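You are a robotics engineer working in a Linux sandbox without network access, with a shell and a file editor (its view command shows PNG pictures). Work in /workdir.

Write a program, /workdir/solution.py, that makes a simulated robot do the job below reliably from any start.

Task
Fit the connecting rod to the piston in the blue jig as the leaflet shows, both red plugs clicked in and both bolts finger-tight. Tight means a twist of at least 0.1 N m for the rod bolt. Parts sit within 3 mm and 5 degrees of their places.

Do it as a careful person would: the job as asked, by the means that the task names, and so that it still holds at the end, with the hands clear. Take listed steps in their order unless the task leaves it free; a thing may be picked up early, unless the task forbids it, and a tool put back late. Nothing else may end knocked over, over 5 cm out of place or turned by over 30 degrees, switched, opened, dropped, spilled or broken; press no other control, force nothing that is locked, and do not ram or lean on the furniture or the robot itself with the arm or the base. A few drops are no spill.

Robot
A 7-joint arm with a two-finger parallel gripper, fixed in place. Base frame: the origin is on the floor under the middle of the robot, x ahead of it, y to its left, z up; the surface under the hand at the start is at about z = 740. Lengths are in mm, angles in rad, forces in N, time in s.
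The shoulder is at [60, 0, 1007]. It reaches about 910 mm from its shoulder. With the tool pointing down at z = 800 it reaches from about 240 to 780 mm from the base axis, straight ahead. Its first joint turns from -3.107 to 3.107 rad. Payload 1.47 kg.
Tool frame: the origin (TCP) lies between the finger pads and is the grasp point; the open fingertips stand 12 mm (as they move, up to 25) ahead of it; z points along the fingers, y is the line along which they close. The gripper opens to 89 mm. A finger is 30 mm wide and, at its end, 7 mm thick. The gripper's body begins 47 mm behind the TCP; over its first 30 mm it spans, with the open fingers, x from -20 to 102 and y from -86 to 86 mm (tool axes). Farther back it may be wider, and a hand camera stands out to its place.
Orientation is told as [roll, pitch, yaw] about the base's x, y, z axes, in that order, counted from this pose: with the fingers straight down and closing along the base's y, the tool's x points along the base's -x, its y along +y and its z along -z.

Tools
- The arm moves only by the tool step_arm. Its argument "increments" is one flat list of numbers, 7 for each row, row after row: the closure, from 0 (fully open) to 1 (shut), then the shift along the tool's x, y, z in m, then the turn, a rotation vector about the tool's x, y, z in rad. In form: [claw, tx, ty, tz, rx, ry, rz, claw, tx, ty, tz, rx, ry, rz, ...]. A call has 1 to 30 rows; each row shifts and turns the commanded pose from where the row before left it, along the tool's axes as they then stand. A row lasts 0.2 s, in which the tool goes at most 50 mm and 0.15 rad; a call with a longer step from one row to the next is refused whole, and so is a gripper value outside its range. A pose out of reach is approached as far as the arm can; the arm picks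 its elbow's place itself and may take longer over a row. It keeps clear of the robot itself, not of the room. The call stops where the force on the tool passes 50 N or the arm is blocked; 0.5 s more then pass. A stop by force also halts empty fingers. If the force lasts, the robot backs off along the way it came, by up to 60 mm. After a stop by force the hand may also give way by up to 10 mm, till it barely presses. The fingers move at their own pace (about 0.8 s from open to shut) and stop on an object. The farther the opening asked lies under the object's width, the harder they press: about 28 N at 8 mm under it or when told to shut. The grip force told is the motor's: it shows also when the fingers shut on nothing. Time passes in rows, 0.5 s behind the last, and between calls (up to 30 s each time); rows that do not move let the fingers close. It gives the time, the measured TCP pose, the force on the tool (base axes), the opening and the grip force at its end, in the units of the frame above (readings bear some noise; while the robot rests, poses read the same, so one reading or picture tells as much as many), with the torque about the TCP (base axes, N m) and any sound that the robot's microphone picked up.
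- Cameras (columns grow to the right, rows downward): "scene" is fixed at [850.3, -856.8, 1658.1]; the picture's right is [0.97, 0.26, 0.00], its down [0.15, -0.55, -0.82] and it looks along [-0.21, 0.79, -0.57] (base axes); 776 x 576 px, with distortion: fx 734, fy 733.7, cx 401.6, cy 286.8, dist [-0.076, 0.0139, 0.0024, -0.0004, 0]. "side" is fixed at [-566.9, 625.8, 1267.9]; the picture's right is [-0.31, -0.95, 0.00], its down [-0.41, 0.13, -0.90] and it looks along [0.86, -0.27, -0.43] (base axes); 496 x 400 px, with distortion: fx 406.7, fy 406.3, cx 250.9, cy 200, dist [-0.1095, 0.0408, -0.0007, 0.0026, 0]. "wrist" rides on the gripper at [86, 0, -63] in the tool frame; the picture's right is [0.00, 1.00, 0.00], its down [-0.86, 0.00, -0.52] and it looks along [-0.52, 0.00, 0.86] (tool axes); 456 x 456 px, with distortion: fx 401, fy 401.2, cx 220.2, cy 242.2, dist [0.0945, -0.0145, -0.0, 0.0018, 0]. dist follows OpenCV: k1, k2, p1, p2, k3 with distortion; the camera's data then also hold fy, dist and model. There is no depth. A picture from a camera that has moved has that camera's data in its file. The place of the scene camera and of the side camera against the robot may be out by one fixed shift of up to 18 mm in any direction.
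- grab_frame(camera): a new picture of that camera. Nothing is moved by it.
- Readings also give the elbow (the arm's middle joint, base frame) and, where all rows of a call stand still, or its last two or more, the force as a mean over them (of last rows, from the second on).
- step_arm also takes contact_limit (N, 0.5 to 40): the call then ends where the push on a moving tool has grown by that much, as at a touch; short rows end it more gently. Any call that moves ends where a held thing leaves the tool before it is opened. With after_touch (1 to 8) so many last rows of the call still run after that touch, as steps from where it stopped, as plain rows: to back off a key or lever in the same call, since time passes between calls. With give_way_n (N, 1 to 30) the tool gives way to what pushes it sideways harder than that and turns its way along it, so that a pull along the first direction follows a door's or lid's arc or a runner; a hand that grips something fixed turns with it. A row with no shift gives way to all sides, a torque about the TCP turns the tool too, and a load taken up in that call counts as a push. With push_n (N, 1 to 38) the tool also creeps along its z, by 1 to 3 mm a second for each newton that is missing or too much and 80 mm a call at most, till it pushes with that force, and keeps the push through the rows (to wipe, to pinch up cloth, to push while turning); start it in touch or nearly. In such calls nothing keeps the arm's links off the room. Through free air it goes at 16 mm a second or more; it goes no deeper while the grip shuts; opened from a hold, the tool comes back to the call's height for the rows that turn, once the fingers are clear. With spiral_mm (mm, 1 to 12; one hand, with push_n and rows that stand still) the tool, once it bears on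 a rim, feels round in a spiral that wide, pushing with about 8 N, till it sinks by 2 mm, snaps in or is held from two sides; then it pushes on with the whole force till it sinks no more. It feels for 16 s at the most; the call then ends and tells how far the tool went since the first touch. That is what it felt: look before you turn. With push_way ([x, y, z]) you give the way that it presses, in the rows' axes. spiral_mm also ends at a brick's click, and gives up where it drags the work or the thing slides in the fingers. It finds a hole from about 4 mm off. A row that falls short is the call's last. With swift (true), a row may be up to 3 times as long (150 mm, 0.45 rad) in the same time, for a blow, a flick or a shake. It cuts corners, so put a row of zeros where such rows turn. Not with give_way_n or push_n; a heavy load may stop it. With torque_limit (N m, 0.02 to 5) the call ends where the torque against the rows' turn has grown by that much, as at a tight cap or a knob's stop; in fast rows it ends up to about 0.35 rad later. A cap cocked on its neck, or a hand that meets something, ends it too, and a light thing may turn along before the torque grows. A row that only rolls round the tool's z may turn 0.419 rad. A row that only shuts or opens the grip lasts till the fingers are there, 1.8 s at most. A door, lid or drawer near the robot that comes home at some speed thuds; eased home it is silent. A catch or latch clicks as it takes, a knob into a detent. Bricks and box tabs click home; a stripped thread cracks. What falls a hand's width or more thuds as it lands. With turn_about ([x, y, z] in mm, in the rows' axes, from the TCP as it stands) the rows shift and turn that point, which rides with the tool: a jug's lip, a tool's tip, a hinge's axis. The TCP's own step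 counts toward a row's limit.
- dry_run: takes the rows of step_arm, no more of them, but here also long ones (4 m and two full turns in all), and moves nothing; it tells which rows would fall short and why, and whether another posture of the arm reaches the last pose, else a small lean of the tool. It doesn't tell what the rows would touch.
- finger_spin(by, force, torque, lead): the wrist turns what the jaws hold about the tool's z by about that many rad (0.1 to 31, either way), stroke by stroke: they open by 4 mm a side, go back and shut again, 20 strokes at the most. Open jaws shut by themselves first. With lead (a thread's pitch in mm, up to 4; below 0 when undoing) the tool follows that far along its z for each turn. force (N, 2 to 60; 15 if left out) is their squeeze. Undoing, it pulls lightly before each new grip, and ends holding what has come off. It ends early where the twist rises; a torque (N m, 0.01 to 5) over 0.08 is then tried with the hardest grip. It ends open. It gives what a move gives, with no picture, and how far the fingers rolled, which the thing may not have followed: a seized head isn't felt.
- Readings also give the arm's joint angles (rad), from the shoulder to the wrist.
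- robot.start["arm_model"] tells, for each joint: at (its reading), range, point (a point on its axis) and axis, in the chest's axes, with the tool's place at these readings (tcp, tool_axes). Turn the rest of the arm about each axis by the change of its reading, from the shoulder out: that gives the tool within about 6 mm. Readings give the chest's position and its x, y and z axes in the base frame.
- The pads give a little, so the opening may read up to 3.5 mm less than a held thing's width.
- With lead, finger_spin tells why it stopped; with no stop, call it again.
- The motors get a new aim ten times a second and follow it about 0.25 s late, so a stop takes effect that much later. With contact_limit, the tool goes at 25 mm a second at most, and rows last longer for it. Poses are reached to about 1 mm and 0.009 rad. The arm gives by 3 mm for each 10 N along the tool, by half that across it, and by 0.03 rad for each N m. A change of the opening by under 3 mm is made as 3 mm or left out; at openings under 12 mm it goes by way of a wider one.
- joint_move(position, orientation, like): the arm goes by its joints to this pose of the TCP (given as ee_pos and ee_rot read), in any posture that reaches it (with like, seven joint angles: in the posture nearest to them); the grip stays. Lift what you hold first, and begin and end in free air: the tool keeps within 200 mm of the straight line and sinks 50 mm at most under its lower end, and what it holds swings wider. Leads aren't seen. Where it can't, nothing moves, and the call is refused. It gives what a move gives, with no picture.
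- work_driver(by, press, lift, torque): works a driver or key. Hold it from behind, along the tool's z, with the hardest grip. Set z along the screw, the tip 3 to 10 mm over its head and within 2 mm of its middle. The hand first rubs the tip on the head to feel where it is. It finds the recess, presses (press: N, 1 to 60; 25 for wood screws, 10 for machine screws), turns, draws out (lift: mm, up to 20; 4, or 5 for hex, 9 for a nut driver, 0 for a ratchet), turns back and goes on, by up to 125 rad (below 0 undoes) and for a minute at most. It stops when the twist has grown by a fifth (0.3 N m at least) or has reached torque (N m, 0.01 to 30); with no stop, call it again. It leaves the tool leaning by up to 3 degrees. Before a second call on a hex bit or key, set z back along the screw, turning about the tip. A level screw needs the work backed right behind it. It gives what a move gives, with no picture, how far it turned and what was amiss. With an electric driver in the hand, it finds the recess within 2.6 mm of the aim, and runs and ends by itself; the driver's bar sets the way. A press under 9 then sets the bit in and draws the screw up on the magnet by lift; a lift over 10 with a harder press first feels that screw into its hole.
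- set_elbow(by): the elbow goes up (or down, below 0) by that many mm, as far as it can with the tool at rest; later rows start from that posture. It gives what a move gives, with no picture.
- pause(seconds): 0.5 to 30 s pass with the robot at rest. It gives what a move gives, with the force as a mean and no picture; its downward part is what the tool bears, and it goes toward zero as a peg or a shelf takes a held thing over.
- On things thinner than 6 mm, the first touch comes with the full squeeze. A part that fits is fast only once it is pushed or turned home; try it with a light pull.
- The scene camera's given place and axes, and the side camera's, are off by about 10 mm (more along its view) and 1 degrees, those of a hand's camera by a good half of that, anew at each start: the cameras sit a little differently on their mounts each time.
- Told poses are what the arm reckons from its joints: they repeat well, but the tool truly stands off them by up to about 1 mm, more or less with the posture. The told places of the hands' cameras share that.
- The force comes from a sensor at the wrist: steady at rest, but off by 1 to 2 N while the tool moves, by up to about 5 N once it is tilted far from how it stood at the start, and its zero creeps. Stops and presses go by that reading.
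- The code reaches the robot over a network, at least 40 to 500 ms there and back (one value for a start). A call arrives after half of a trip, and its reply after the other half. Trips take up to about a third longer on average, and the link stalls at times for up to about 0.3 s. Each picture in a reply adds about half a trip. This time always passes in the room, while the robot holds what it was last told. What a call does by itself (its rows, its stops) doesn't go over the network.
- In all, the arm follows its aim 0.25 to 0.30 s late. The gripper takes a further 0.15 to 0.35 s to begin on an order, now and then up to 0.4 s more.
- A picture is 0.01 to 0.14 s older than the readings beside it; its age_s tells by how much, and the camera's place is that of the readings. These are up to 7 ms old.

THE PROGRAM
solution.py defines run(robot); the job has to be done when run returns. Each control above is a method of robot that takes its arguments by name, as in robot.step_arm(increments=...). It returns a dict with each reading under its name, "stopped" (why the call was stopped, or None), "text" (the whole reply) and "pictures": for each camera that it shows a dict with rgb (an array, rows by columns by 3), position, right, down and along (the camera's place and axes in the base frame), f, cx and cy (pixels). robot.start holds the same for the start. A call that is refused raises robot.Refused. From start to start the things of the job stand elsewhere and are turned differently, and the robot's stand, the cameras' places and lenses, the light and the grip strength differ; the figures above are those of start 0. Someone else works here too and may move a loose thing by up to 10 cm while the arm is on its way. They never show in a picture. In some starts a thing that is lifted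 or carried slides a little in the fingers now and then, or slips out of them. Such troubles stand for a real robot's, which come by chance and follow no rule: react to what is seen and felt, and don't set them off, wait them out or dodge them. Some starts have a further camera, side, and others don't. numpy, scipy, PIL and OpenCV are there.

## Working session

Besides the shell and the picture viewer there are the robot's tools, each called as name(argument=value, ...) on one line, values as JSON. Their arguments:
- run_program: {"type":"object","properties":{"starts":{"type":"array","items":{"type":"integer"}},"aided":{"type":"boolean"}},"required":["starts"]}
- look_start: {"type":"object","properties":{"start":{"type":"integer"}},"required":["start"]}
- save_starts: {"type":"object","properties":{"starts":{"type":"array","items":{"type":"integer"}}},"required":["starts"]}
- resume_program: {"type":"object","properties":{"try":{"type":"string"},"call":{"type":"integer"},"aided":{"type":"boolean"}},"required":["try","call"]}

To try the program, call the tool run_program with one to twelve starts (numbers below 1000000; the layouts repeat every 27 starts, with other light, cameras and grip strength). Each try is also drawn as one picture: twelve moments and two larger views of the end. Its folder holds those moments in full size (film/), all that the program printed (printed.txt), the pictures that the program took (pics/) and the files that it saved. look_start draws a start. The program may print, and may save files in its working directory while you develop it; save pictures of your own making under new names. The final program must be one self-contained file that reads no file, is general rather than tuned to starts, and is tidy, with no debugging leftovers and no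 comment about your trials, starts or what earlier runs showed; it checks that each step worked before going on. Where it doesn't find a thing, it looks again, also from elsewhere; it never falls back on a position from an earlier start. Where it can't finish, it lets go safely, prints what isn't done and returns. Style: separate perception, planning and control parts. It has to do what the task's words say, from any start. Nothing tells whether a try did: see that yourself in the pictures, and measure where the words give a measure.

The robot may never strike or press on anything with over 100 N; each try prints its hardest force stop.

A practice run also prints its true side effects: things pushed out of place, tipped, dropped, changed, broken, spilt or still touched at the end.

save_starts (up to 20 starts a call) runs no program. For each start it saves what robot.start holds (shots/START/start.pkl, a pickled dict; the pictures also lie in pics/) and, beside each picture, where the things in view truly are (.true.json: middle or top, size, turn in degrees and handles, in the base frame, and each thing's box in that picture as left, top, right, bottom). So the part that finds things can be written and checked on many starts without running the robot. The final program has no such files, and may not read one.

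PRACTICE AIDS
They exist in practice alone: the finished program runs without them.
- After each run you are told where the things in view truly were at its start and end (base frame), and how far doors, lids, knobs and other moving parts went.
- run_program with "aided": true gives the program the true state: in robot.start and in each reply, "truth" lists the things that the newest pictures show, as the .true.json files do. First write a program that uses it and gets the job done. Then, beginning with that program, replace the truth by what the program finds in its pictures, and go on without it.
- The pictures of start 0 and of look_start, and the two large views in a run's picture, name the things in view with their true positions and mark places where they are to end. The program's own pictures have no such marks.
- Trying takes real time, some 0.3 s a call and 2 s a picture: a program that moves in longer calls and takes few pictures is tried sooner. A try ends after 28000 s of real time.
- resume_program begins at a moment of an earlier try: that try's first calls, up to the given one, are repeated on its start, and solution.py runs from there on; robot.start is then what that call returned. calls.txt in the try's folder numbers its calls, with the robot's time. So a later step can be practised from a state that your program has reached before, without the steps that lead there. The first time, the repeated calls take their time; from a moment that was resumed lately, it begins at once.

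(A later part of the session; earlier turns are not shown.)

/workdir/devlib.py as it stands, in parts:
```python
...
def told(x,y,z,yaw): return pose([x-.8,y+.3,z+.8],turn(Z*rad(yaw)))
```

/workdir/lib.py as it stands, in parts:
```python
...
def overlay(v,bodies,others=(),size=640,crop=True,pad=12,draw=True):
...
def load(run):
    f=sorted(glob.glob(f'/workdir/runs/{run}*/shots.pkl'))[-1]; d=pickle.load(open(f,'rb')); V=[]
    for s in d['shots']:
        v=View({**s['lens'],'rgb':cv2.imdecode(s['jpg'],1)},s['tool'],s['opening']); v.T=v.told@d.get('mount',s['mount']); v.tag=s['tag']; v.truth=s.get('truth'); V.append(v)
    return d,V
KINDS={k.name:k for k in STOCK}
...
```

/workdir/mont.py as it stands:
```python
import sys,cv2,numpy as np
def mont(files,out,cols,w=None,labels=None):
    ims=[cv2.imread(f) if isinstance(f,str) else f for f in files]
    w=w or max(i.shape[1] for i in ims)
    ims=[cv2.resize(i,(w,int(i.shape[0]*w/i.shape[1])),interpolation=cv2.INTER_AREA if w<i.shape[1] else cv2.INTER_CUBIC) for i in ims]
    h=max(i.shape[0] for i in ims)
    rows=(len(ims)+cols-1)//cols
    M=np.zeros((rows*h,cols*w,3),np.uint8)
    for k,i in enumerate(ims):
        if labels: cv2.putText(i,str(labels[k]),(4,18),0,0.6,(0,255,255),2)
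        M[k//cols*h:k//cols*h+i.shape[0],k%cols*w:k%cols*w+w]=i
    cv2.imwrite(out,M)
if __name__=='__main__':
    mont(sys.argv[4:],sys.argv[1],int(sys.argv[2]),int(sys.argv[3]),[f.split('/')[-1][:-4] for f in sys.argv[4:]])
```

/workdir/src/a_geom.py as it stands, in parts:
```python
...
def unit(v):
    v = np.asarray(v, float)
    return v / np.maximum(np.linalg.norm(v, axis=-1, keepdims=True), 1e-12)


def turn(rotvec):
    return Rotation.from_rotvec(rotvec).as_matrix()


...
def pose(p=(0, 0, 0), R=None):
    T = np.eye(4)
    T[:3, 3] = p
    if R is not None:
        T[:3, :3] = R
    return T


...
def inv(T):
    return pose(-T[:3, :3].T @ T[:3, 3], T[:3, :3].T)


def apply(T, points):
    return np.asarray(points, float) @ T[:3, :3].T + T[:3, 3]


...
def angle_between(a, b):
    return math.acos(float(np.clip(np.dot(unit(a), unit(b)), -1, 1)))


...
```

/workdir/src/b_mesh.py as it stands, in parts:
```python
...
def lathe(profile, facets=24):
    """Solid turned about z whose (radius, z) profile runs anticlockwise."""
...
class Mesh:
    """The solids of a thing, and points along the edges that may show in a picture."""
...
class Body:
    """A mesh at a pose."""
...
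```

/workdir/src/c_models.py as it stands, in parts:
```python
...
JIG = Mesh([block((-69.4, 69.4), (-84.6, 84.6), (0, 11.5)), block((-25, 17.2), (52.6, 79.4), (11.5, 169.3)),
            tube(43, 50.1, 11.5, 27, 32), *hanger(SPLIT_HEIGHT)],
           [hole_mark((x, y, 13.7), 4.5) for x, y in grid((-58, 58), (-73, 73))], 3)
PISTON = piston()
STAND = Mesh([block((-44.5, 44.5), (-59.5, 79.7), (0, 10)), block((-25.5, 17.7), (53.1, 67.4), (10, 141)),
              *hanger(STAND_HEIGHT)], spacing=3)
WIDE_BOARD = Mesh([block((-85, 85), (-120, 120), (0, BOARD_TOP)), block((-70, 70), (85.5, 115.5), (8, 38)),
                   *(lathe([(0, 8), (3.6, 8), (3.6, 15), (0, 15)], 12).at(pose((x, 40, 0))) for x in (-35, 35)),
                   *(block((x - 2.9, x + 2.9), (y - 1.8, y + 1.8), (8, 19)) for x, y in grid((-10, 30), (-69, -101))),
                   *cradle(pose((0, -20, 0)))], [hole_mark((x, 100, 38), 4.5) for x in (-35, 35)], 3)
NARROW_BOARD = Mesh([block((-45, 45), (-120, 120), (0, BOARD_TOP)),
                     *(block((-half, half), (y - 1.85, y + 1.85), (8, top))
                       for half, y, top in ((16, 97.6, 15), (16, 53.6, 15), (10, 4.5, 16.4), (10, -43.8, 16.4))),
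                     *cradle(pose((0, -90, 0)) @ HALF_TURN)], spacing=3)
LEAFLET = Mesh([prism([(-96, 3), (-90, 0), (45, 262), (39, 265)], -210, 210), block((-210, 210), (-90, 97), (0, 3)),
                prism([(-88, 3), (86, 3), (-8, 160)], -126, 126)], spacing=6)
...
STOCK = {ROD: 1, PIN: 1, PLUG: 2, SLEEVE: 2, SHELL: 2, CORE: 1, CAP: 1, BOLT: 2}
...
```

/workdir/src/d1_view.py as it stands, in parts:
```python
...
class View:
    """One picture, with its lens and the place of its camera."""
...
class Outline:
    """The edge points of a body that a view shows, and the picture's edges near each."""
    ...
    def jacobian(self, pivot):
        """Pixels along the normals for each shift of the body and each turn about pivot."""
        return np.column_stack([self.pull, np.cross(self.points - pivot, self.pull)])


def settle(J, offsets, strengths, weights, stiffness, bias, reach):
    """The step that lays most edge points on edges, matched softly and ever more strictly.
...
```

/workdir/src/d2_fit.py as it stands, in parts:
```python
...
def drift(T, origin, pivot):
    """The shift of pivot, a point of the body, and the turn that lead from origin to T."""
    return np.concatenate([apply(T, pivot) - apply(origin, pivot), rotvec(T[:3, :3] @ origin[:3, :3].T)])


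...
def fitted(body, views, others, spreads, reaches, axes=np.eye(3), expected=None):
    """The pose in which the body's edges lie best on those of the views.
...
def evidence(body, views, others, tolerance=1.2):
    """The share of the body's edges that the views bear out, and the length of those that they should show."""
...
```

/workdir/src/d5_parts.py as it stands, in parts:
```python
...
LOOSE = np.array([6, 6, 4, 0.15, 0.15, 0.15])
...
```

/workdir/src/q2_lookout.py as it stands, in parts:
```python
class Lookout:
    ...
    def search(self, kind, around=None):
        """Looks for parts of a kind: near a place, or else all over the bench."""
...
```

```bash
cd /workdir && cut -c1-170 runs/033_start4/log.txt | grep -v "^ *confirm True.*by 0\.[0-9] mm" | grep -v "^ *left\|jig seen\|true_up\|^ *touch" | sed -n '/== rear sleeve/,$p'
```

```text
== rear sleeve 0.0 [c244 p48] clock 491 real 410 cpu 79
  plan ('[-143.6   41.5   41.7] tilt 0 lean 0 cam 90', 'w 11.4 op 24', '') 13s
  pads 0.49 [ 0.8 -0.5] 2.7 deg p52
  picked op 11.9 F[ 1.  -0.4  0.1] refit 0.6 mm 2.3 deg bias [ 0.77  0.03 -0.51 -0.    0.05  0.  ] [c259 p52]
  carried [ -0.7  37.2 224.2] tilt 3 lean -2 cam -165 gap 3 op 19.4 [c263 p52]
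  pads 0.41 [1.5 0.1] 1.7 deg p53
  carried [ -0.1  37.7 224.4] tilt 4 lean -2 cam -165 gap 3 op 19.4 [c266 p53]
  advanced short 4.9 [  0.5  37.5 228.8] F[0.1 0.3 0.4] op 11.9 the force on the tool changed by as much as w [c270 p54]
  spiral 6 3 moved [ 0.   0.6 -6.7] [  0.5  38.1 222.1] F[-0.1 -1.2  4.9] op 11.9 it sank and bears again, or is held from two  [c271 p54]
  check 0.64 [0.1 0.5 1.5] r[3.8 0.7 0.3] [c280 p56]
== front sleeve 0.0 [c280 p56] clock 562 real 473 cpu 92
  plan ('[-96.7  62.6  33.8] tilt 0 lean -0 cam -165', 'w 11.4 op 24', '') 12s
  pads 0.48 [ 2.5 -3. ] -3.1 deg p60
  picked op 11.6 F[ 0.2 -0.1 -0.2] refit 0.9 mm 1.9 deg bias [ 2.52  0.17 -2.98 -0.01 -0.05 -0.  ] [c298 p60]
  carried [ -0.4 -37.  223.2] tilt 2 lean 1 cam -165 gap 1.5 op 19.4 [c300 p60]
  pads 0.60 [-0.3 -0. ] -0.4 deg p61
  advanced short 5.1 [ -0.9 -36.3 228.7] F[-0.2 -0.5  0.7] op 11.6 the force on the tool changed by as much as w [c304 p61]
  spiral 6 3 moved [ 0.  -0.7 -6.2] [ -0.9 -37.  222.5] F[ 0.1 -1.1  4.4] op 11.6 it sank and bears again, or is held from two  [c305 p61]
  check 0.59 [-1.   0.7  0.8] r[7.  5.5 0.7] [c313 p63]
  !!! it sits 1.4 mm and 9 degrees off [c313 p63]
== front sleeve 0.5 [c313 p63] clock 632 real 531 cpu 105
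  confirm True sleeve [  0.  -36.9 198.5] z[0.03 0.03 1.  ] 0.65 by 1.7 mm 9.4 deg [c319 p65]
  plan ('[  0.7 -36.2 224.4] tilt 2 lean -1 cam 60', 'w 11.4 op 24', '') 10s
  pads 0.58 [-2.2  1.8] -0.9 deg p67
  picked op 11.9 F[ 0.   0.  -0.3] refit 0.4 mm 3.9 deg bias [-2.18  0.    1.84 -0.   -0.02  0.  ] [c328 p67]
  carried [  0.1 -34.7 223.4] tilt 4 lean -0 cam 90 gap 0 op 19.4 [c329 p67]
  pads 0.57 [ 3.6 -2.2] 4.5 deg p68
  carried [  0.6 -36.5 224.5] tilt 9 lean -0 cam 90 gap 3 op 19.4 [c332 p68]
  advanced short 6.0 [  0.  -35.6 231. ] F[0.7 0.5 0.1] op 11.6 the force on the tool changed by as much as w [c336 p69]
  spiral 6 3 moved [-0.1  6.4 -4.4] [ -0.1 -29.2 226.6] F[1.6 0.6 5.7] op 11.6  [c337 p69]
  check 0.55 [-0.4  1.2  4.9] r[-23.5  -1.7  -0.1] [c345 p71]
  !!! it sits 5.1 mm and 24 degrees off [c345 p71]
== front sleeve 1.0 [c345 p71] clock 702 real 607 cpu 116
  plan ('[ -1.2 -36.  229.6] tilt 24 lean 2 cam 90', 'w 11.4 op 24', '') 10s
  pads 0.60 [ 3.8 -3.5] 2.8 deg p75
  picked op 11.6 F[ 0.5 -1.1  0.4] refit 0.7 mm 3.9 deg bias [ 3.77 -0.42 -3.52  0.01  0.05  0.  ] [c363 p75]
  carried [-11.4 -30.1 223.5] tilt 4 lean -0 cam -30 gap 1.5 op 19.4 [c366 p75]
  pads 0.54 [ 0.3 -0.3] -0.1 deg p76
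  carried [-11.9 -42.8 223.2] tilt 4 lean -1 cam 30 gap 1.5 op 19.4 [c369 p76]
  advanced short 4.8 [-11.9 -42.9 228.4] F[ 0.4 -0.1  0.9] op 11.6 the force on the tool changed by as much as w [c373 p77]
  spiral 6 3 moved [-0.6 -1.8 -6.6] [-12.4 -44.7 221.8] F[-0.1 -0.5  5.4] op 11.6 it sank and bears again, or is held from two  [c374 p77]
  check 0.57 [-0.2  0.9  0.9] r[ 8.4 -0.3 -0.3] [c382 p79]
  !!! it sits 1.3 mm and 8 degrees off [c382 p79]
== front sleeve 1.5 [c382 p79] clock 775 real 673 cpu 127
  confirm True sleeve [  0.7 -37.  197.7] z[-0.11 -0.    0.99] 0.64 by 1.7 mm 9.9 deg [c388 p81]
  plan ('[  9.5 -40.3 224.7] tilt 6 lean 2 cam 165', 'w 11.4 op 24', '') 10s
  pads 0.53 [ 3.2 -2.8] 3.4 deg p83
  picked op 11.9 F[ 0.  -0.7  0.4] refit 0.6 mm 1.4 deg bias [ 3.19 -0.25 -2.85  0.02  0.06 -0.  ] [c397 p83]
  carried [ 11.4 -33.5 223.4] tilt 2 lean -0 cam -166 gap 0 op 19.4 [c398 p83]
  pads 0.52 [-0.1  0.3] 0.6 deg p84
  carried [-11.4 -38.2 223.7] tilt 5 lean -4 cam -1 gap 0 op 19.4 [c403 p84]
  advanced short 0.5 [-11.5 -38.  224.2] F[-0.  -0.2  1.4] op 11.9 the force on the tool changed by as much as w [c407 p85]
  check 0.56 [0.6 0.2 0.9] r[ 6.5 -3.9  0.8] [c415 p87]
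  !!! it sits 1.1 mm and 8 degrees off [c415 p87]
== front sleeve 2.0 [c415 p87] clock 836 real 719 cpu 137
  plan ('[  0.9 -39.1 224.1] tilt 5 lean 4 cam 150', 'w 11.4 op 24', '') 11s
  pads 0.57 [ 2.7 -2.2] 2.2 deg p91
  picked op 11.6 F[-0.2 -0.2  0.6] refit 0.3 mm 1.5 deg bias [ 2.75 -0.18 -2.21  0.01  0.04 -0.  ] [c430 p91]
  carried [  2.7 -37.9 223.2] tilt 1 lean 1 cam 164 gap 0 op 19.4 [c431 p91]
  pads 0.35 [ 0.4 -0.7] -0.9 deg p92
  carried [ -1.6 -40.1 223.9] tilt 1 lean 1 cam 74 gap 1.5 op 19.4 [c434 p92]
  advanced short -0.4 [ -1.5 -40.2 223.9] F[ 0.6 -0.2  0.5] op 11.6 the force on the tool changed by as much as w [c438 p93]
  check 0.62 [-0.  -0.8  1.6] r[-1.8  0.2  1.6] [c446 p95]
== lower shell 0.0 [c446 p95] clock 891 real 765 cpu 149
  plan ('[ 126.7 -137.7   26.1] tilt 0 lean -0 cam -69', 'w 23.7 op 37', '') 5s
  pads 0.57 [-0.2  0.3] 0.1 deg p99
  picked op 23.5 F[-0.3 -0.2  0.3] refit 0.4 mm 0.3 deg bias [-0.25 -0.02  0.27  0.    0.   -0.  ] [c465 p99]
  carried [  0.1   0.4 200.7] tilt 0 lean -0 cam 90 gap 6 op 31.7 [c469 p99]
  pads 0.54 [-0.5 -0.4] -0.0 deg p100
  carried [  0.5   0.9 201.8] tilt 0 lean -0 cam 90 gap 7.5 op 31.7 [c472 p100]
  advanced short -4.0 [  0.8   1.8 198.8] F[ 0.7 -0.3  0.6] op 23.5 the force on the tool changed by as much as w [c476 p101]
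  check 0.59 [ 0.1 -0.  -0.1] r[ 5.1 -0.  -0.3] [c485 p103]
  advanced short -1.5 [  0.3   0.5 220.6] F[ 0.8 -0.4  1.2] op 42.1 the force on the tool changed by as much as w [c492 p104]
  check 0.63 [ 0.  -0.2 -0.1] r[3.  0.2 0. ] [c500 p106]
== core 0.0 [c500 p106] clock 999 real 845 cpu 156
  confirm False core [441.   66.3  28.7] z[-0.89  0.45 -0.  ] 0.55 by 0.0 mm 0.0 deg [c506 p108]
  search core [441.   66.3  28.7]
    review 6 new: core [517.8  30.9  28.8] z[-0.95  0.32 -0.  ] 0.54 doubts [] lacking [] 2s [c527 p114]
  plan ('[516.1  24.8  52.5] tilt 15 lean 0 cam 71', 'w 31.6 op 45', '') 1s
  pads 0.29 [ 0.1 -0.2] 2.2 deg p118
  picked op 32.1 F[-0.1 -0.6  0.5] refit 2.0 mm 0.8 deg bias [ 0.05 -0.02 -0.18  0.    0.04  0.  ] [c542 p118]
  carried [  0.   -0.2 218.8] tilt 0 lean -0 cam 89 gap 0 op 39.6 [c545 p118]
  pads 0.28 [ 0.9 -1.4] 0.3 deg p119
  pads 0.33 [-4.8  7.4] 2.6 deg p119
  carried [  0.6  -1.1 217.5] tilt 0 lean -0 cam 89 gap 0 op 39.6 [c548 p119]
  advanced short 1.6 [  0.5  -0.5 220. ] F[1.  0.8 0.8] op 32.1 the force on the tool changed by as much as w [c552 p120]
  check 0.56 [-0.1 -0.1 -0.6] r[-1.8 -0.2 -0.2] [c561 p122]
== upper shell 0.0 [c561 p122] clock 1096 real 903 cpu 161
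  plan ('[365.7 -32.6  46.9] tilt 0 lean 0 cam 112', 'w 23.7 op 37', '') 1s
  pads 0.69 [ 0.  -0.1] 0.5 deg p126
  picked op 23.5 F[ 0.  -0.5  0.4] refit 0.6 mm 0.4 deg bias [ 0.03 -0.05 -0.05  0.    0.01  0.  ] [c577 p126]
  carried [  0.2   0.3 250.8] tilt 0 lean -0 cam 90 gap 9 op 31.7 [c579 p126]
  pads 0.74 [-0.2 -0.2] -1.0 deg p127
  carried [  0.9  -0.1 250.5] tilt 1 lean -0 cam 90 gap 9 op 31.7 [c582 p127]
  advanced short -3.6 [  1.    0.5 247.5] F[ 0.6 -0.6  1.2] op 23.5 the force on the tool changed by as much as w [c586 p128]
  check 0.57 [ 1.5 -0.4  0.3] r[-2.9 -0.5 -0. ] [c595 p130]
== cap 0.0 [c595 p130] clock 1152 real 946 cpu 163
  plan ('[451.5 -94.6  52.6] tilt 0 lean -0 cam -19', 'w 24.0 op 37', '') 1s
  pads 0.61 [ 0.2 -0.3] 0.2 deg p134
  picked op 24.0 F[-0.6 -0.3 -1.8] refit 0.8 mm 0.1 deg bias [ 0.22 -0.02 -0.28 -0.    0.   -0.  ] [c610 p134]
  carried [  0.1  -2.7 250.7] tilt 0 lean -0 cam 90 gap 3 op 32.0 [c612 p134]
  pads 0.60 [-1.2  0.3] -0.7 deg p135
  carried [  0.6  -2.  250.9] tilt 1 lean -0 cam 90 gap 3 op 32.0 [c615 p135]
  advanced short 6.1 [  0.6  -1.5 257.5] F[ 0.7 -0.2 -1.5] op 24.0 the force on the tool changed by as much as w [c619 p136]
  spiral 6 3 moved [-0.9 -1.8 -9.7] [ -0.3  -3.3 247.8] F[ 0.5 -0.5  3.3] op 24.0 it sank and bears again, or is held from two  [c620 p136]
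  check 0.64 [-1.  -0.1  0.4] r[-0.1 -0.1 -0. ] [c629 p138]
== rear bolt 0.0 [c629 p138] clock 1210 real 1008 cpu 165
  plan ('[-262.1  131.2   33.5] tilt 18 lean 5 cam -118', 'w 20.0 op 24', 'STAGE [423.8 -94.7   8.2]') 14s
  pads 0.34 [-2.1  2.5] -1.8 deg p142
  picked op 18.9 F[-0.9  0.   0.4] refit 0.6 mm 0.7 deg bias [-1.89  0.56  2.5  -0.   -0.03  0.02] [c651 p142]
  carried [439.9 -90.5  31.7] tilt 8 lean -4 cam 152 gap 0 op 33.0 [c655 p142]
  advanced short 2.5 [440.9 -89.7  34.2] F[ 0.8 -0.4  1.6] op 18.9 the force on the tool changed by as much as w [c657 p142]
  confirm False bolt [424.8 -93.9   8.9] z[ 0.29 -0.95  0.12] 1.00 by 0.0 mm 0.0 deg [c665 p144]
  search bolt [420.9 -81.3   7.2]
    review 5 new: bolt [428.  -85.7   8.9] z[ 0.26 -0.96  0.12] 0.57; shell [257.7 -75.6  26.7] z[-0.02  0.12 -0.99] 0.40; shell [298.4  33.8  20.6] z[-0.15 -0.01 -0.99] 
  plan ('[ 431.8 -102.    30.9] tilt 53 lean -0 cam -75', 'w 13.6 op 27', '') 8s
  pads 0.39 [-0.3 -0.7] -2.1 deg p153
  picked op 14.9 F[-1.   0.8 -0.4] refit 1.5 mm 2.2 deg bias [-0.32 -0.06 -0.72  0.   -0.04  0.  ] [c699 p153]
  carried [ 20.7  37.2 251.4] tilt 32 lean -1 cam 179 gap 13 op 21.6 [c702 p153]
  pads 0.39 [1.6 1.7] 4.9 deg p154
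  carried [-20.1  35.8 253.7] tilt 27 lean -1 cam -1 gap 13 op 21.6 [c709 p154]
  advanced short 0.3 [-20.2  35.7 255.2] F[ 0.5 -0.4  0.6] op 14.9  [c713 p155]
  check 0.44 [-0.5 -0.2  6.9] r[ 0.1 -0.1  0. ] [c722 p157]
  advanced short 0.2 [  0.2  36.3 253.5] F[ 0.4 -0.1  0.5] op 25.7  [c728 p158]
  screw False 12.008 [  0.1  37.3 251.2] F[ 0.3  0.1 -0.1] op 20.8  [c729 p158]
  screw False 12.008 [  0.3  36.8 250. ] F[0.6 0.4 0.7] op 20.0  [c730 p158]
  screw True 1.152 [  0.8  37.1 250.5] F[ 0.5 -0.2  0.5] op 20.0 the twist at the wrist rose to the torque ask [c731 p158]
  check 0.47 [ 0.5 -0.   1.8] r[ 0.2 -0.8 -3.6] [c740 p160]
== front bolt 0.0 [c740 p160] clock 1546 real 1329 cpu 199
  plan ('[ -66.1 -153.3   31.2] tilt 7 lean 0 cam 87', 'w 13.6 op 27', '') 8s
  pads 0.39 [-0.1  0.1] -0.2 deg p164
  picked op 13.2 F[ 0.4 -1.   0.2] refit 0.3 mm 1.1 deg bias [-0.06 -0.05  0.14 -0.   -0.    0.  ] [c759 p164]
  carried [-21.8 -36.3 242.5] tilt 91 lean -0 cam -14 gap 8 op 21.6 [c763 p164]
  pads 0.43 [ 1.2 -0.9] 4.5 deg p165
  !!! the bolt cannot be brought to its place as it is held [c765 p165]
recover [-21.4 -35.8 282.9] F[0.8 0.2 1.2] op 13.2  [c765 p165]
advanced short -0.0 [ -66.6 -154.1   31.2] F[0.9 0.1 0.7] op 13.2 the force on the tool changed by as much as w [c772 p165]
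== front bolt 0.5 [c774 p165] clock 1619 real 1378 cpu 209
  confirm True bolt [ -64.7 -140.     8.1] z[-0.02 -0.99  0.12] 0.57 by 1.5 mm 5.6 deg [c782 p167]
  plan ('[ -65.  -155.5   29.6] tilt 7 lean 0 cam 89', 'w 13.6 op 27', '') 8s
  pads 0.38 [ 0. -0.] 0.1 deg p169
  picked op 13.2 F[-0.6 -1.2  0.1] refit 0.3 mm 0.6 deg bias [ 0.04  0.03 -0.04  0.    0.    0.  ] [c793 p169]
  carried [-19.6 -36.6 245.4] tilt 91 lean -0 cam -19 gap 8 op 21.6 [c797 p169]
  pads 0.41 [ 0.9 -2.5] 2.2 deg p170
  !!! the bolt cannot be brought to its place as it is held [c799 p170]
recover [-19.1 -36.1 286.1] F[ 1.1 -0.2  0.9] op 13.2  [c799 p170]
advanced short -2.2 [ -65.4 -155.6   27.4] F[ 1.2 -0.4  0.6] op 12.7 the force on the tool changed by as much as w [c806 p170]
== front bolt 1.0 [c808 p170] clock 1697 real 1430 cpu 218
  confirm True bolt [ -64.9 -140.     8.1] z[-0.01 -0.99  0.12] 0.57 by 1.4 mm 1.0 deg [c816 p172]
  plan ('[ -65.  -152.6   29.2] tilt 7 lean 0 cam 90', 'w 13.6 op 27', '') 8s
  pads 0.42 [ 0.3 -0.6] 0.8 deg p174
  picked op 13.2 F[-0.4 -1.1  0. ] refit 0.5 mm 0.2 deg bias [ 0.31  0.   -0.55 -0.    0.01  0.  ] [c828 p174]
  carried [-19.7 -36.1 243.5] tilt 90 lean -0 cam -46 gap 8 op 21.6 [c832 p174]
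  pads 0.43 [0.2 0.3] 2.2 deg p175
  !!! the bolt cannot be brought to its place as it is held [c834 p175]
recover [-19.9 -35.7 283.8] F[ 1.4 -0.6  0.8] op 13.2  [c834 p175]
advanced short 0.1 [ -64.9 -152.8   29.3] F[ 1.3 -0.7  0.4] op 13.2 the force on the tool changed by as much as w [c841 p175]
== front bolt 1.5 [c843 p175] clock 1777 real 1485 cpu 227
  confirm True bolt [ -65.  -138.1    8.1] z[ 0.01 -0.99  0.12] 0.57 by 1.3 mm 0.4 deg [c851 p177]
  plan ('[ -64.9 -150.4   31.2] tilt 7 lean 0 cam 91', 'w 13.6 op 27', '') 8s
  pads 0.42 [ 0.1 -0.1] 0.6 deg p179
  picked op 16.5 F[ 0.2 -0.8 -0.2] refit 0.5 mm 0.4 deg bias [ 0.13  0.05 -0.11 -0.    0.01 -0.  ] [c862 p179]
  carried [-22.1 -36.8 242.2] tilt 90 lean 0 cam 45 gap 8 op 21.6 [c866 p179]
  pads 0.43 [ 0.2 -0.4] 0.5 deg p180
  advanced short -0.9 [-21.9 -37.  241.4] F[1.5 1.5 0.6] op 16.5  [c870 p180]
  check 0.42 [ 0.  -0.6  6.4] r[ 1.1 -0.3  0. ] [c880 p182]
  advanced short -0.1 [  0.  -36.9 251.2] F[ 0.7 -0.2  0.3] op 26.5  [c886 p183]
  screw False 12.008 [ -0.2 -36.6 250.2] F[ 0.4 -1.5  1.4] op 21.6  [c887 p183]
  screw False 11.048 [  0.1 -35.3 250.5] F[ 0.6 -1.   0.6] op 20.0  [c888 p183]
  screw True 0.716 [ -0.3 -35.7 250.4] F[ 1.  -0.9  0. ] op 20.0 the twist at the wrist rose to the torque ask [c889 p183]
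  check 0.50 [-0.3  0.4  1.8] r[-0.1 -0.6  0.4] [c897 p185]
end [c898 p185] clock 2004 real 1823 cpu 237
```

```bash
cd /workdir && export OMP_NUM_THREADS=1 OPENBLAS_NUM_THREADS=1 && python pics.py 033_start4 57 58 60 61 62 63 67 68 -zsleeve && cp v/a.png v/b.png && python pics.py 033_start4 57 58 60 61 62 63 67 68 -zsleeve -o && python -c "
import cv2,numpy as np
a=cv2.imread('v/a.png');b=cv2.imread('v/b.png');cv2.imwrite('v/a.png',cv2.resize(np.vstack([b,a]),None,fx=.8,fy=.8,interpolation=cv2.INTER_AREA))"; cat fitdims.py
```

```text
# offline: refine model dimensions, body pose and camera mount from pictures
exec(''.join(open(n+'.py').read() for n in ('src/a_geom','old/b_mesh','old/d1_view')))
import pickle,time
from mont import mont
np.set_printoptions(precision=2,suppress=True,linewidth=170)
def views_of(f,D=np.eye(4)):
    V=[]
    for s in pickle.load(open(f,'rb')):
        if 'wrist' in s['pictures']:
            d=s['pose']; v=View(s['pictures']['wrist'],pose(d['ee_pos'],Rotation.from_euler('xyz',d['ee_rot']).as_matrix()@TOOL_DOWN),d['opening']); v.T=v.told@D; v.tag=s.get('tag'); V.append(v)
    return V
def nearest_pts(m,m2,idx):
    if len(m.points)==len(m2.points): return m2.points[idx]-m.points[idx]
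    return None
def fitdims(make,par,free,sets,D=None,others=lambda v:[],posesig=(5,5,5,.05,.05,.05),reaches=(5,3,2,2),perview=0,sig=3.):
    """sets: list of [T, views]"""
    par=dict(par); p0=dict(par)
    for reach in reaches:
        m=make(par); dm=[]
        for k in free:
            for e in (2e-3,-2e-3):
                m2=make({**par,k:par[k]+e})
                if len(m2.points)==len(m.points) and np.abs(m2.points-m.points).max()<.05: dm.append((m2.points-m.points)/e); break
            else: dm.append(0*m.points); print('stuck',k)
        dm=np.array(dm).reshape(len(free),len(m.points),3)
        nv=sum(len(s[1]) for s in sets); n=len(free)+6*len(sets)+6+(3*nv if perview else 0)
        Js=[];O=[];S=[];W=[]; iv=0
        for si,(T,views) in enumerate(sets):
            for v in views:
                o=Outline(v,Body(m,T),others(v)); of,st=o.search(reach); Jm=np.zeros((len(of),n))
                Jm[:,:len(free)]=np.einsum('knj,nj->nk',dm[:,o.index]@T[:3,:3].T,o.pull)
                c=len(free)+6*si; Jm[:,c:c+6]=o.jacobian(T[:3,3]); c=len(free)+6*len(sets)
                if D is not None: Jm[:,c:c+6]=-(o.jacobian(v.position).reshape(-1,2,3)@v.T[:3,:3]).reshape(-1,6)
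                if perview: Jm[:,c+6+3*iv:c+9+3*iv]=o.pull
                iv+=1; Js.append(Jm);O.append(of);S.append(st);W.append(o.weights)
        sg=np.r_[[sig]*len(free),list(posesig)*len(sets),[10]*3,[.03]*3,[perview]*(3*nv if perview else 0)]
        Jm,O,S,W=map(np.concatenate,(Js,O,S,W))
        step,H=settle(Jm,O,S,W,np.diag(1/sg**2),0,reach)
        for i,k in enumerate(free): par[k]+=step[i]
        for si,s in enumerate(sets):
            c=len(free)+6*si; s[0]=pose(s[0][:3,3]+step[c:c+3],turn(step[c+3:c+6])@s[0][:3,:3])
        c=len(free)+6*len(sets)
        if D is not None:
            D=D@twist(step[c:c+6])
            for s in sets:
                for v in s[1]: v.T=v.told@D
        miss=np.abs(O-(Jm@step)[:,None]); sc=(W*(S*(miss<.8)).max(1)).sum()/W.sum()
    sd=np.sqrt(np.diag(np.linalg.inv(H+np.diag(1/sg**2))))
    print('score %.3f'%sc,' '.join('%s=%.2f(%.2f)'%(k,par[k],sd[i]) for i,k in enumerate(free)))
    for s in sets: print('  pose',s[0][:3,3],np.degrees(Rotation.from_matrix(s[0][:3,:3]).as_euler('xyz')))
    if perview: print('  perview rms',np.sqrt(np.mean(step[c+6:].reshape(-1,3)**2,0)))
    if D is not None: print('  D',D[:3,3],np.degrees(rotvec(D[:3,:3])))
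    return par,D
def overlay(v,bodies,others=(),size=640,box=None,pad=12,draw=True):
    os_=[Outline(v,b,[*others,*[x for x in bodies if x is not b]]) for b in bodies]
    uv=np.concatenate([o.uv for o in os_]) if box is None else v.project(box)
    if not len(uv): return np.zeros((size,size,3),np.uint8)
    c=(uv.min(0)+uv.max(0))/2; r=(uv.max(0)-uv.min(0)).max()/2+pad; s=size/(2*r)
    M=np.array([[-s,0,size/2+s*c[0]],[0,-s,size/2+s*c[1]]])
    im=cv2.warpAffine(v.rgb[...,::-1].copy(),M,(size,size),flags=cv2.INTER_CUBIC); im=np.clip(255*(im/255.)**0.75,0,255).astype(np.uint8)
    if draw:
      for o in os_:
        for p in o.uv@M[:,:2].T+M[:,2]: cv2.circle(im,(int(p[0]*8),int(p[1]*8)),8,(0,255,0),-1,cv2.LINE_AA,3)
    return im
```

View /workdir/v/a.png

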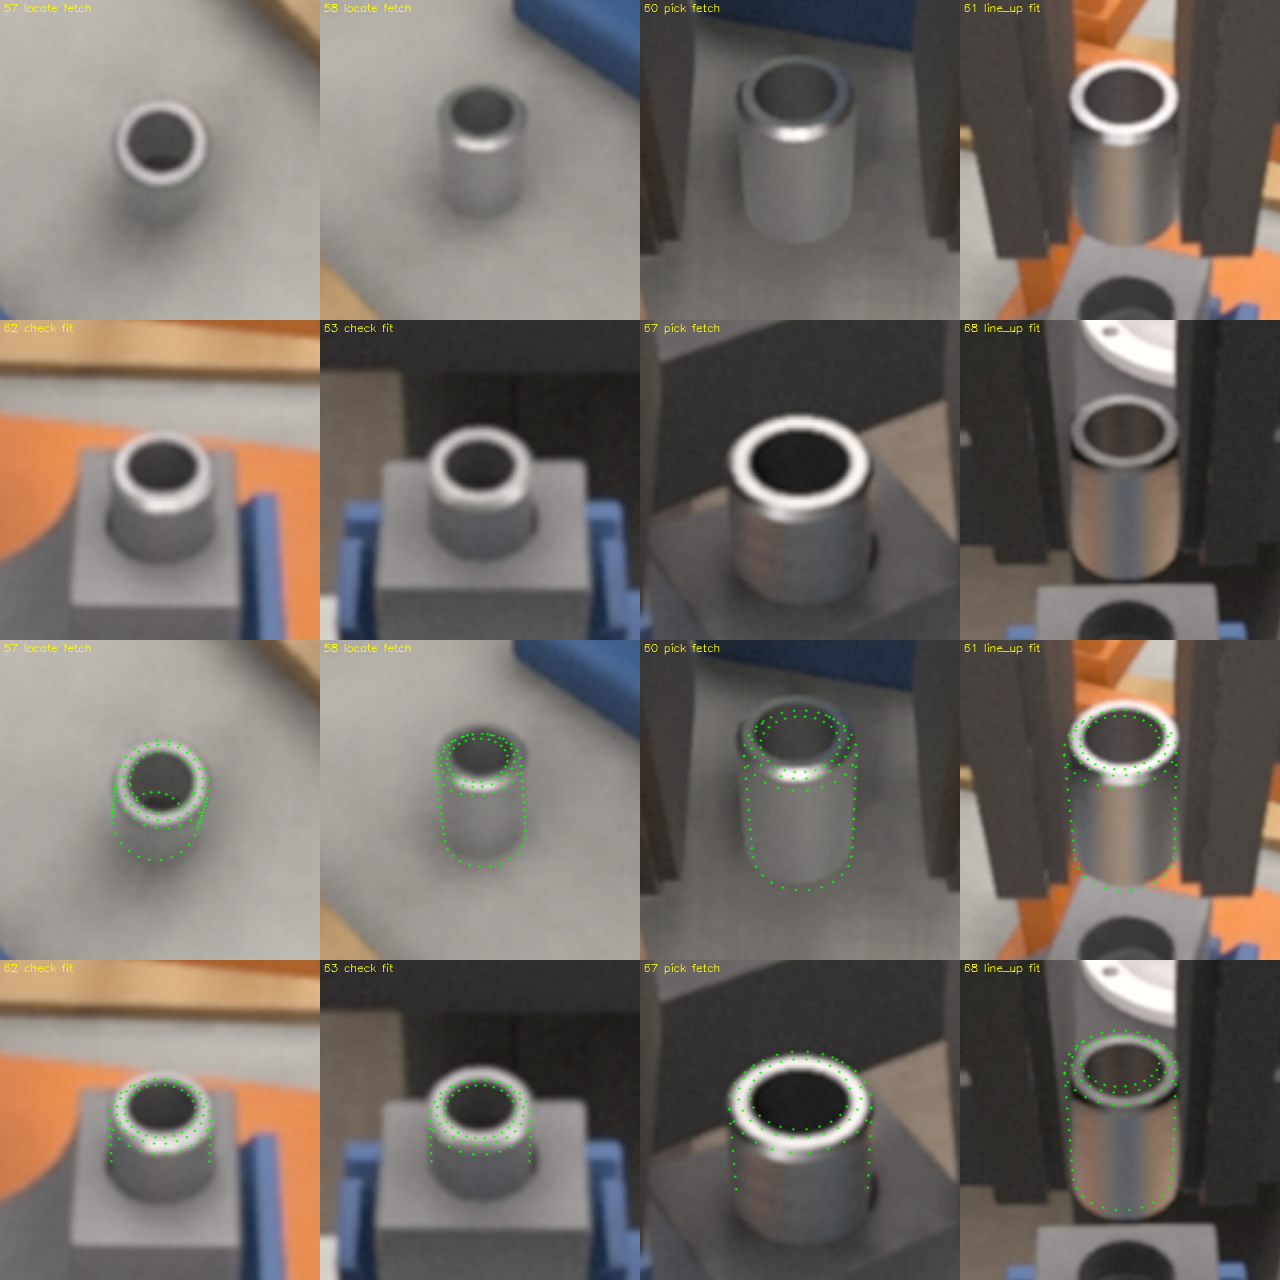

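```bash
cd /workdir && cat > fd.py <<'EOF'
# refit part dimensions from logged runs
exec(open('/workdir/lib.py').read())
M={'jig':JIG,'piston':PISTON,'stand':STAND,'wide':WIDE_BOARD,'narrow':NARROW_BOARD,'leaflet':LEAFLET,**{k.name:k.mesh for k in STOCK}}
def shots_of(run):
    d=pickle.load(open(sorted(glob.glob(f'/workdir/runs/{run}*/shots.pkl'))[-1],'rb')); V=[]
    for s in d['shots']:
        v=View({**s['lens'],'rgb':cv2.imdecode(s['jpg'],1)},s['tool'],s['opening']); v.T=v.told@d['mount']; v.tag=s['tag']; v.n=len(V); v.truth=s.get('truth')
        v.B=[Body(M[k],T) for k,T in s['bodies']]; v.names=[k for k,T in s['bodies']]; v.load=s['load']; V.append(v)
    return d,V
def pick_sets(runs,kind,tags=('pick',)):
    S=[]
    for run in runs:
        d,V=shots_of(run)
        for i,v in enumerate(V[1:],1):
            if 'pick' in v.tag and 'pick' in V[i-1].tag:
                c=[(np.linalg.norm(b.middle-apply(v.tool,(0,0,18))),b,n) for b,n in zip(v.B,v.names) if n in KINDS]
                _,b,n=min(c,key=lambda x:x[0]-(60 if x[2]=='rod' else 0))
                if n==kind:
                    W=[w for w in V[i-3:i+1] if 'pick' in w.tag or 'locate' in w.tag]
                    S.append([b.T,W,[x for x in v.B if x is not b],run,d['jig']])
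    return S
def index_of(o,body):
    from scipy.spatial import cKDTree
    return cKDTree(apply(body.T,body.mesh.points)).query(o.points)[1] if len(o.points) else np.zeros(0,int)
def fitdims(make,par,free,sets,posesig=(3,3,3,.1,.1,.1),reaches=(4,3,2,2,2),perview=.3,sig=1.):
    par=dict(par)
    for reach in reaches:
        m=make(par); dm=[]
        for k in free:
            for e in (2e-3,-2e-3):
                m2=make({**par,k:par[k]+e})
                if len(m2.points)==len(m.points) and np.abs(m2.points-m.points).max()<.05: dm.append((m2.points-m.points)/e); break
            else: dm.append(0*m.points); print('stuck',k)
        dm=np.array(dm).reshape(len(free),len(m.points),3)
        nv=sum(len(s[1]) for s in sets); c0=len(free)+6*len(sets); n=c0+3*nv
        Js=[];O=[];S=[];W=[]; iv=0
        for si,(T,views,others,*_) in enumerate(sets):
            for v in views:
                b=Body(m,T); o=Outline(v,b,[*others,*v.fingers]); of,st=o.search(reach); Jm=np.zeros((len(of),n))
                Jm[:,:len(free)]=np.einsum('knj,nj->nk',dm[:,index_of(o,b)]@T[:3,:3].T,o.pull)
                c=len(free)+6*si; Jm[:,c:c+6]=o.jacobian(T[:3,3]); Jm[:,c0+3*iv:c0+3+3*iv]=o.pull
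                iv+=1; Js.append(Jm);O.append(of);S.append(st);W.append(o.weights)
        sg=np.r_[[sig]*len(free),list(posesig)*len(sets),[perview]*(3*nv)]
        Jm,O,S,W=map(np.concatenate,(Js,O,S,W))
        step,H=settle(Jm,O,S,W,np.diag(1/sg**2),0,reach)
        for i,k in enumerate(free): par[k]+=step[i]
        for si,s in enumerate(sets):
            c=len(free)+6*si; s[0]=pose(s[0][:3,3]+step[c:c+3],turn(step[c+3:c+6])@s[0][:3,:3])
        miss=np.abs(O-(Jm@step)[:,None]); sc=(W*(S*(miss<.8)).max(1)).sum()/W.sum()
    sd=np.sqrt(np.diag(np.linalg.inv(H+np.diag(1/sg**2))))
    print('score %.3f'%sc,' '.join('%s=%.2f(%.2f)'%(k,par[k],sd[i]) for i,k in enumerate(free)),'perview',np.sqrt(np.mean(step[c0:].reshape(-1,3)**2,0)))
    return par
def show_sets(sets):
    for s in sets: D=inv(s[4])@s[0]; print('  ',s[3],s[1][-1].n,D[:3,3].round(1),D[:3,2].round(3))
def sheet(make,par,sets,which=-1,size=300,w=4,draw=True):
    ims=[overlay(s[1][which],[Body(make(par),s[0])],s[2]+s[1][which].fingers,size=size,pad=8,draw=draw) for s in sets]
    while len(ims)%w: ims.append(ims[0]*0)
    return np.vstack([np.hstack(ims[i:i+w]) for i in range(0,len(ims),w)])
RUNS=['033_start0','033_start2','033_start4']
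EOF
cat > f1.py <<'EOF'
exec(open('/workdir/fd.py').read())
S=pick_sets(RUNS,'sleeve')
def make(p):
    ri,ro,h,cr,ca=[p[k] for k in('ri','ro','h','cr','ca')]
    return Mesh([lathe([(ri,-h),(ro-cr,-h),(ro,-h+ca),(ro,h-ca),(ro-cr,h),(ri,h),(ri,-h)],24)],spacing=1.5)
show_sets(S)
for s in S:
    if s[0][2,3]<800: s[0]=pose(s[0][:3,3])
p=fitdims(make,dict(ri=4.2,ro=5.85,h=8,cr=.5,ca=.8),['ri','ro','h','cr','ca'],S)
show_sets(S)
cv2.imwrite('v/a.png',sheet(make,p,S[:12]))
EOF
OMP_NUM_THREADS=1 python f1.py
```

```text
   033_start0 54 [-61.  126.4   6.9] [ 0.08 -0.04  1.  ]
   033_start0 59 [-60.5 127.    7.8] [0. 0. 1.]
   033_start0 67 [-100.8   77.5    9.1] [0.24 0.21 0.95]
   033_start0 73 [-99.8  76.3   9.4] [0.24 0.25 0.94]
   033_start0 81 [  1.2 -37.9 201.3] [ 0.37 -0.1   0.92]
   033_start2 53 [-170.7 -146.7    7.1] [-0.   -0.09  1.  ]
   033_start2 60 [-30.6 122.6   8.2] [0.08 0.08 0.99]
   033_start4 52 [-143.5   41.5   15.8] [-0. -0.  1.]
   033_start4 60 [-96.6  62.6   7.9] [-0. -0.  1.]
   033_start4 67 [  0.  -36.9 198.5] [0.03 0.03 1.  ]
   033_start4 75 [ -0.1 -35.5 201.1] [-0.04  0.41  0.91]
   033_start4 83 [  0.7 -37.  197.7] [-0.11 -0.01  0.99]
   033_start4 91 [  0.4 -37.  198.1] [-0.08 -0.03  1.  ]
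score 0.497 ri=4.15(0.01) ro=5.80(0.01) h=7.79(0.03) cr=0.08(0.01) ca=0.07(0.02) perview [0.2  0.19 0.19]
   033_start0 54 [-61.  126.2   8. ] [-0.01 -0.03  1.  ]
   033_start0 59 [-61.  126.7   8.2] [ 0.02 -0.    1.  ]
   033_start0 67 [-100.6   77.8    8.9] [0.06 0.02 1.  ]
   033_start0 73 [-98.2  78.1   8.4] [-0.01 -0.06  1.  ]
   033_start0 81 [  0.9 -37.6 201.2] [ 0.34 -0.1   0.94]
   033_start2 53 [-170.8 -146.6    8. ] [-0.01 -0.03  1.  ]
   033_start2 60 [-29.8 123.1   8.5] [ 0.01 -0.02  1.  ]
   033_start4 52 [-143.5   41.3   15.4] [ 0.   -0.03  1.  ]
   033_start4 60 [-96.5  62.9   8.9] [-0.06 -0.02  1.  ]
   033_start4 67 [ -0.1 -37.2 197. ] [-0.02 -0.03  1.  ]
   033_start4 75 [ -0.4 -35.2 201.4] [-0.03  0.37  0.93]
   033_start4 83 [  0.3 -36.9 197.6] [-0.08  0.    1.  ]
   033_start4 91 [ -0.2 -36.8 197.6] [ 0.01 -0.05  1.  ]
```

View /workdir/v/a.png

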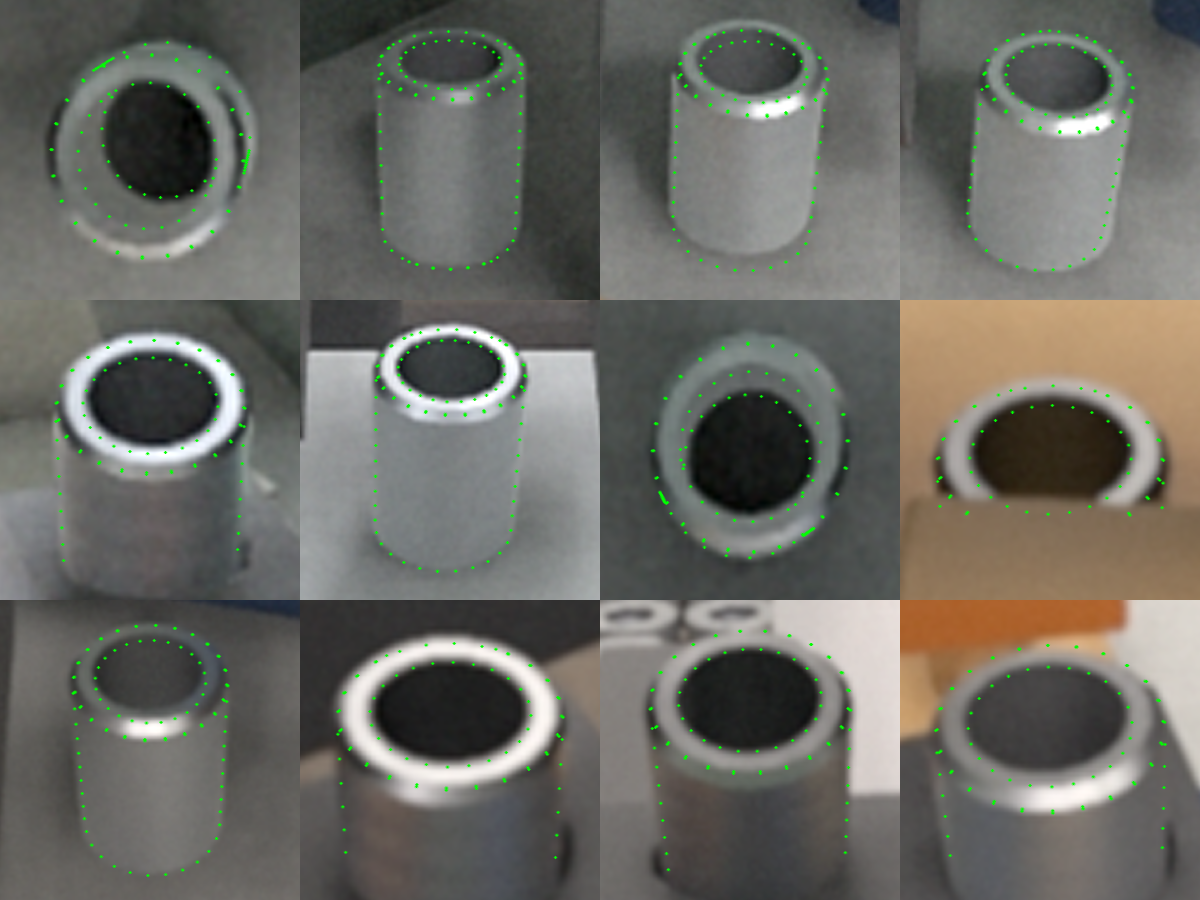

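```bash
cd /workdir && cat > f2.py <<'EOF'
exec(open('/workdir/fd.py').read())
S=[s for s in pick_sets(RUNS,'sleeve') if s[0][2,3]<800]
def make(ri,ro,h,cr,ca):
    return Mesh([lathe([(ri,-h),(ro-cr,-h),(ro,-h+ca),(ro,h-ca),(ro-cr,h),(ri,h),(ri,-h)] if cr else [(ri,-h),(ro,-h),(ro,h),(ri,h),(ri,-h)],24)],spacing=1.5)
for par in [(4,5.7,8,.8,.8),(4.2,5.95,8,.7,.7),(4.15,5.8,7.8,0,0),(4.2,5.9,8,.5,.5),(4.25,6,8,.6,.6),(4.2,5.9,8,.4,.8),(4.2,5.9,8,.5,1),(4.1,5.9,8,.5,.8),(4.2,5.9,8.2,.5,.8),(4.2,5.9,7.8,.4,.7)]:
    m=make(*par); R=[]
    for T,V,O,run,J in S:
        z=8 if T[2,3]-J[2,3]<12 else 16
        T0=pose([*T[:2,3],J[2,3]+z]); T1=fitted(Body(m,T0),V[:2],O,LOOSE*.6,(6,4,2,2)); T2=fitted(Body(m,T0),V,O,[2,2,2,.002,.002,.002],(4,2,2))
        ax=V[-1].tool[:3,:3]; T3=fitted(Body(m,T2),V[-1:],O,[1.5,.3,1.5,.01,.08,.01],(4,2,2),ax); d=drift(T3,T2,np.zeros(3))
        R.append([T1[2,3]-J[2,3]-z,57.3*angle_between(T1[:3,2],Z),T2[2,3]-J[2,3]-z,evidence(Body(m,T2),V,O)[0],d[:3]@unit(T2[:3,3]-V[-1].position),57.3*d[3:]@ax[:,1]])
    R=np.array(R); print(par,'mean',R.mean(0),'sd',R.std(0))
d,V=shots_of('033_start4'); print([ (t['name'],t.get('middle'),t.get('size')) for t in V[61].truth][:4]); print(V[61].truth[0])
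EOF
OMP_NUM_THREADS=1 python f2.py
```

```text
(4, 5.7, 8, 0.8, 0.8) mean [-0.19  3.24  0.22  0.48 -3.99 -0.75] sd [0.54 1.92 0.46 0.05 2.7  1.53]
(4.2, 5.95, 8, 0.7, 0.7) mean [-0.21  3.31  0.19  0.5  -1.3  -0.22] sd [0.46 3.78 0.22 0.07 0.22 0.45]
(4.15, 5.8, 7.8, 0, 0) mean [ 0.01  1.69  0.61  0.49 -0.65 -0.41] sd [0.19 0.48 0.47 0.09 0.7  2.85]
(4.2, 5.9, 8, 0.5, 0.5) mean [-0.42  2.87  0.02  0.5  -0.73 -0.38] sd [0.43 2.59 0.31 0.08 0.24 0.91]
(4.25, 6, 8, 0.6, 0.6) mean [-0.29  2.95 -0.02  0.49 -0.13 -0.02] sd [0.39 3.34 0.36 0.08 0.23 0.58]
(4.2, 5.9, 8, 0.4, 0.8) mean [-0.32  2.15  0.06  0.5  -0.66 -1.7 ] sd [0.26 1.91 0.4  0.1  1.27 2.75]
(4.2, 5.9, 8, 0.5, 1) mean [-0.23  1.96 -0.01  0.51 -1.3  -1.88] sd [0.42 1.81 0.4  0.09 1.52 2.68]
(4.1, 5.9, 8, 0.5, 0.8) mean [-0.08  3.26  0.16  0.47 -1.34 -0.62] sd [0.39 3.54 0.25 0.1  0.74 1.85]
(4.2, 5.9, 8.2, 0.5, 0.8) mean [-0.21  2.43 -0.04  0.49 -0.2  -0.29] sd [0.33 3.4  0.52 0.09 0.35 0.78]
(4.2, 5.9, 7.8, 0.4, 0.7) mean [ 0.02  3.54  0.4   0.49 -0.8   0.76] sd [0.37 3.05 0.4  0.08 0.82 0.71]
[('connecting rod', None, [24.0, 91.0, 154.0]), ('rod bearing cap', None, [24.0, 91.0, 34.0]), ('bare piston', None, [86.0, 86.0, 76.0]), ('gudgeon pin', None, [64.0, 27.0, 27.0])]
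{'name': 'connecting rod', 'centre': [486.0, -40.0, 859.0], 'size': [24.0, 91.0, 154.0], 'yaw': -90.0, 'tilt': 0, 'foot_top_z': [782.0, 936.0]}
```

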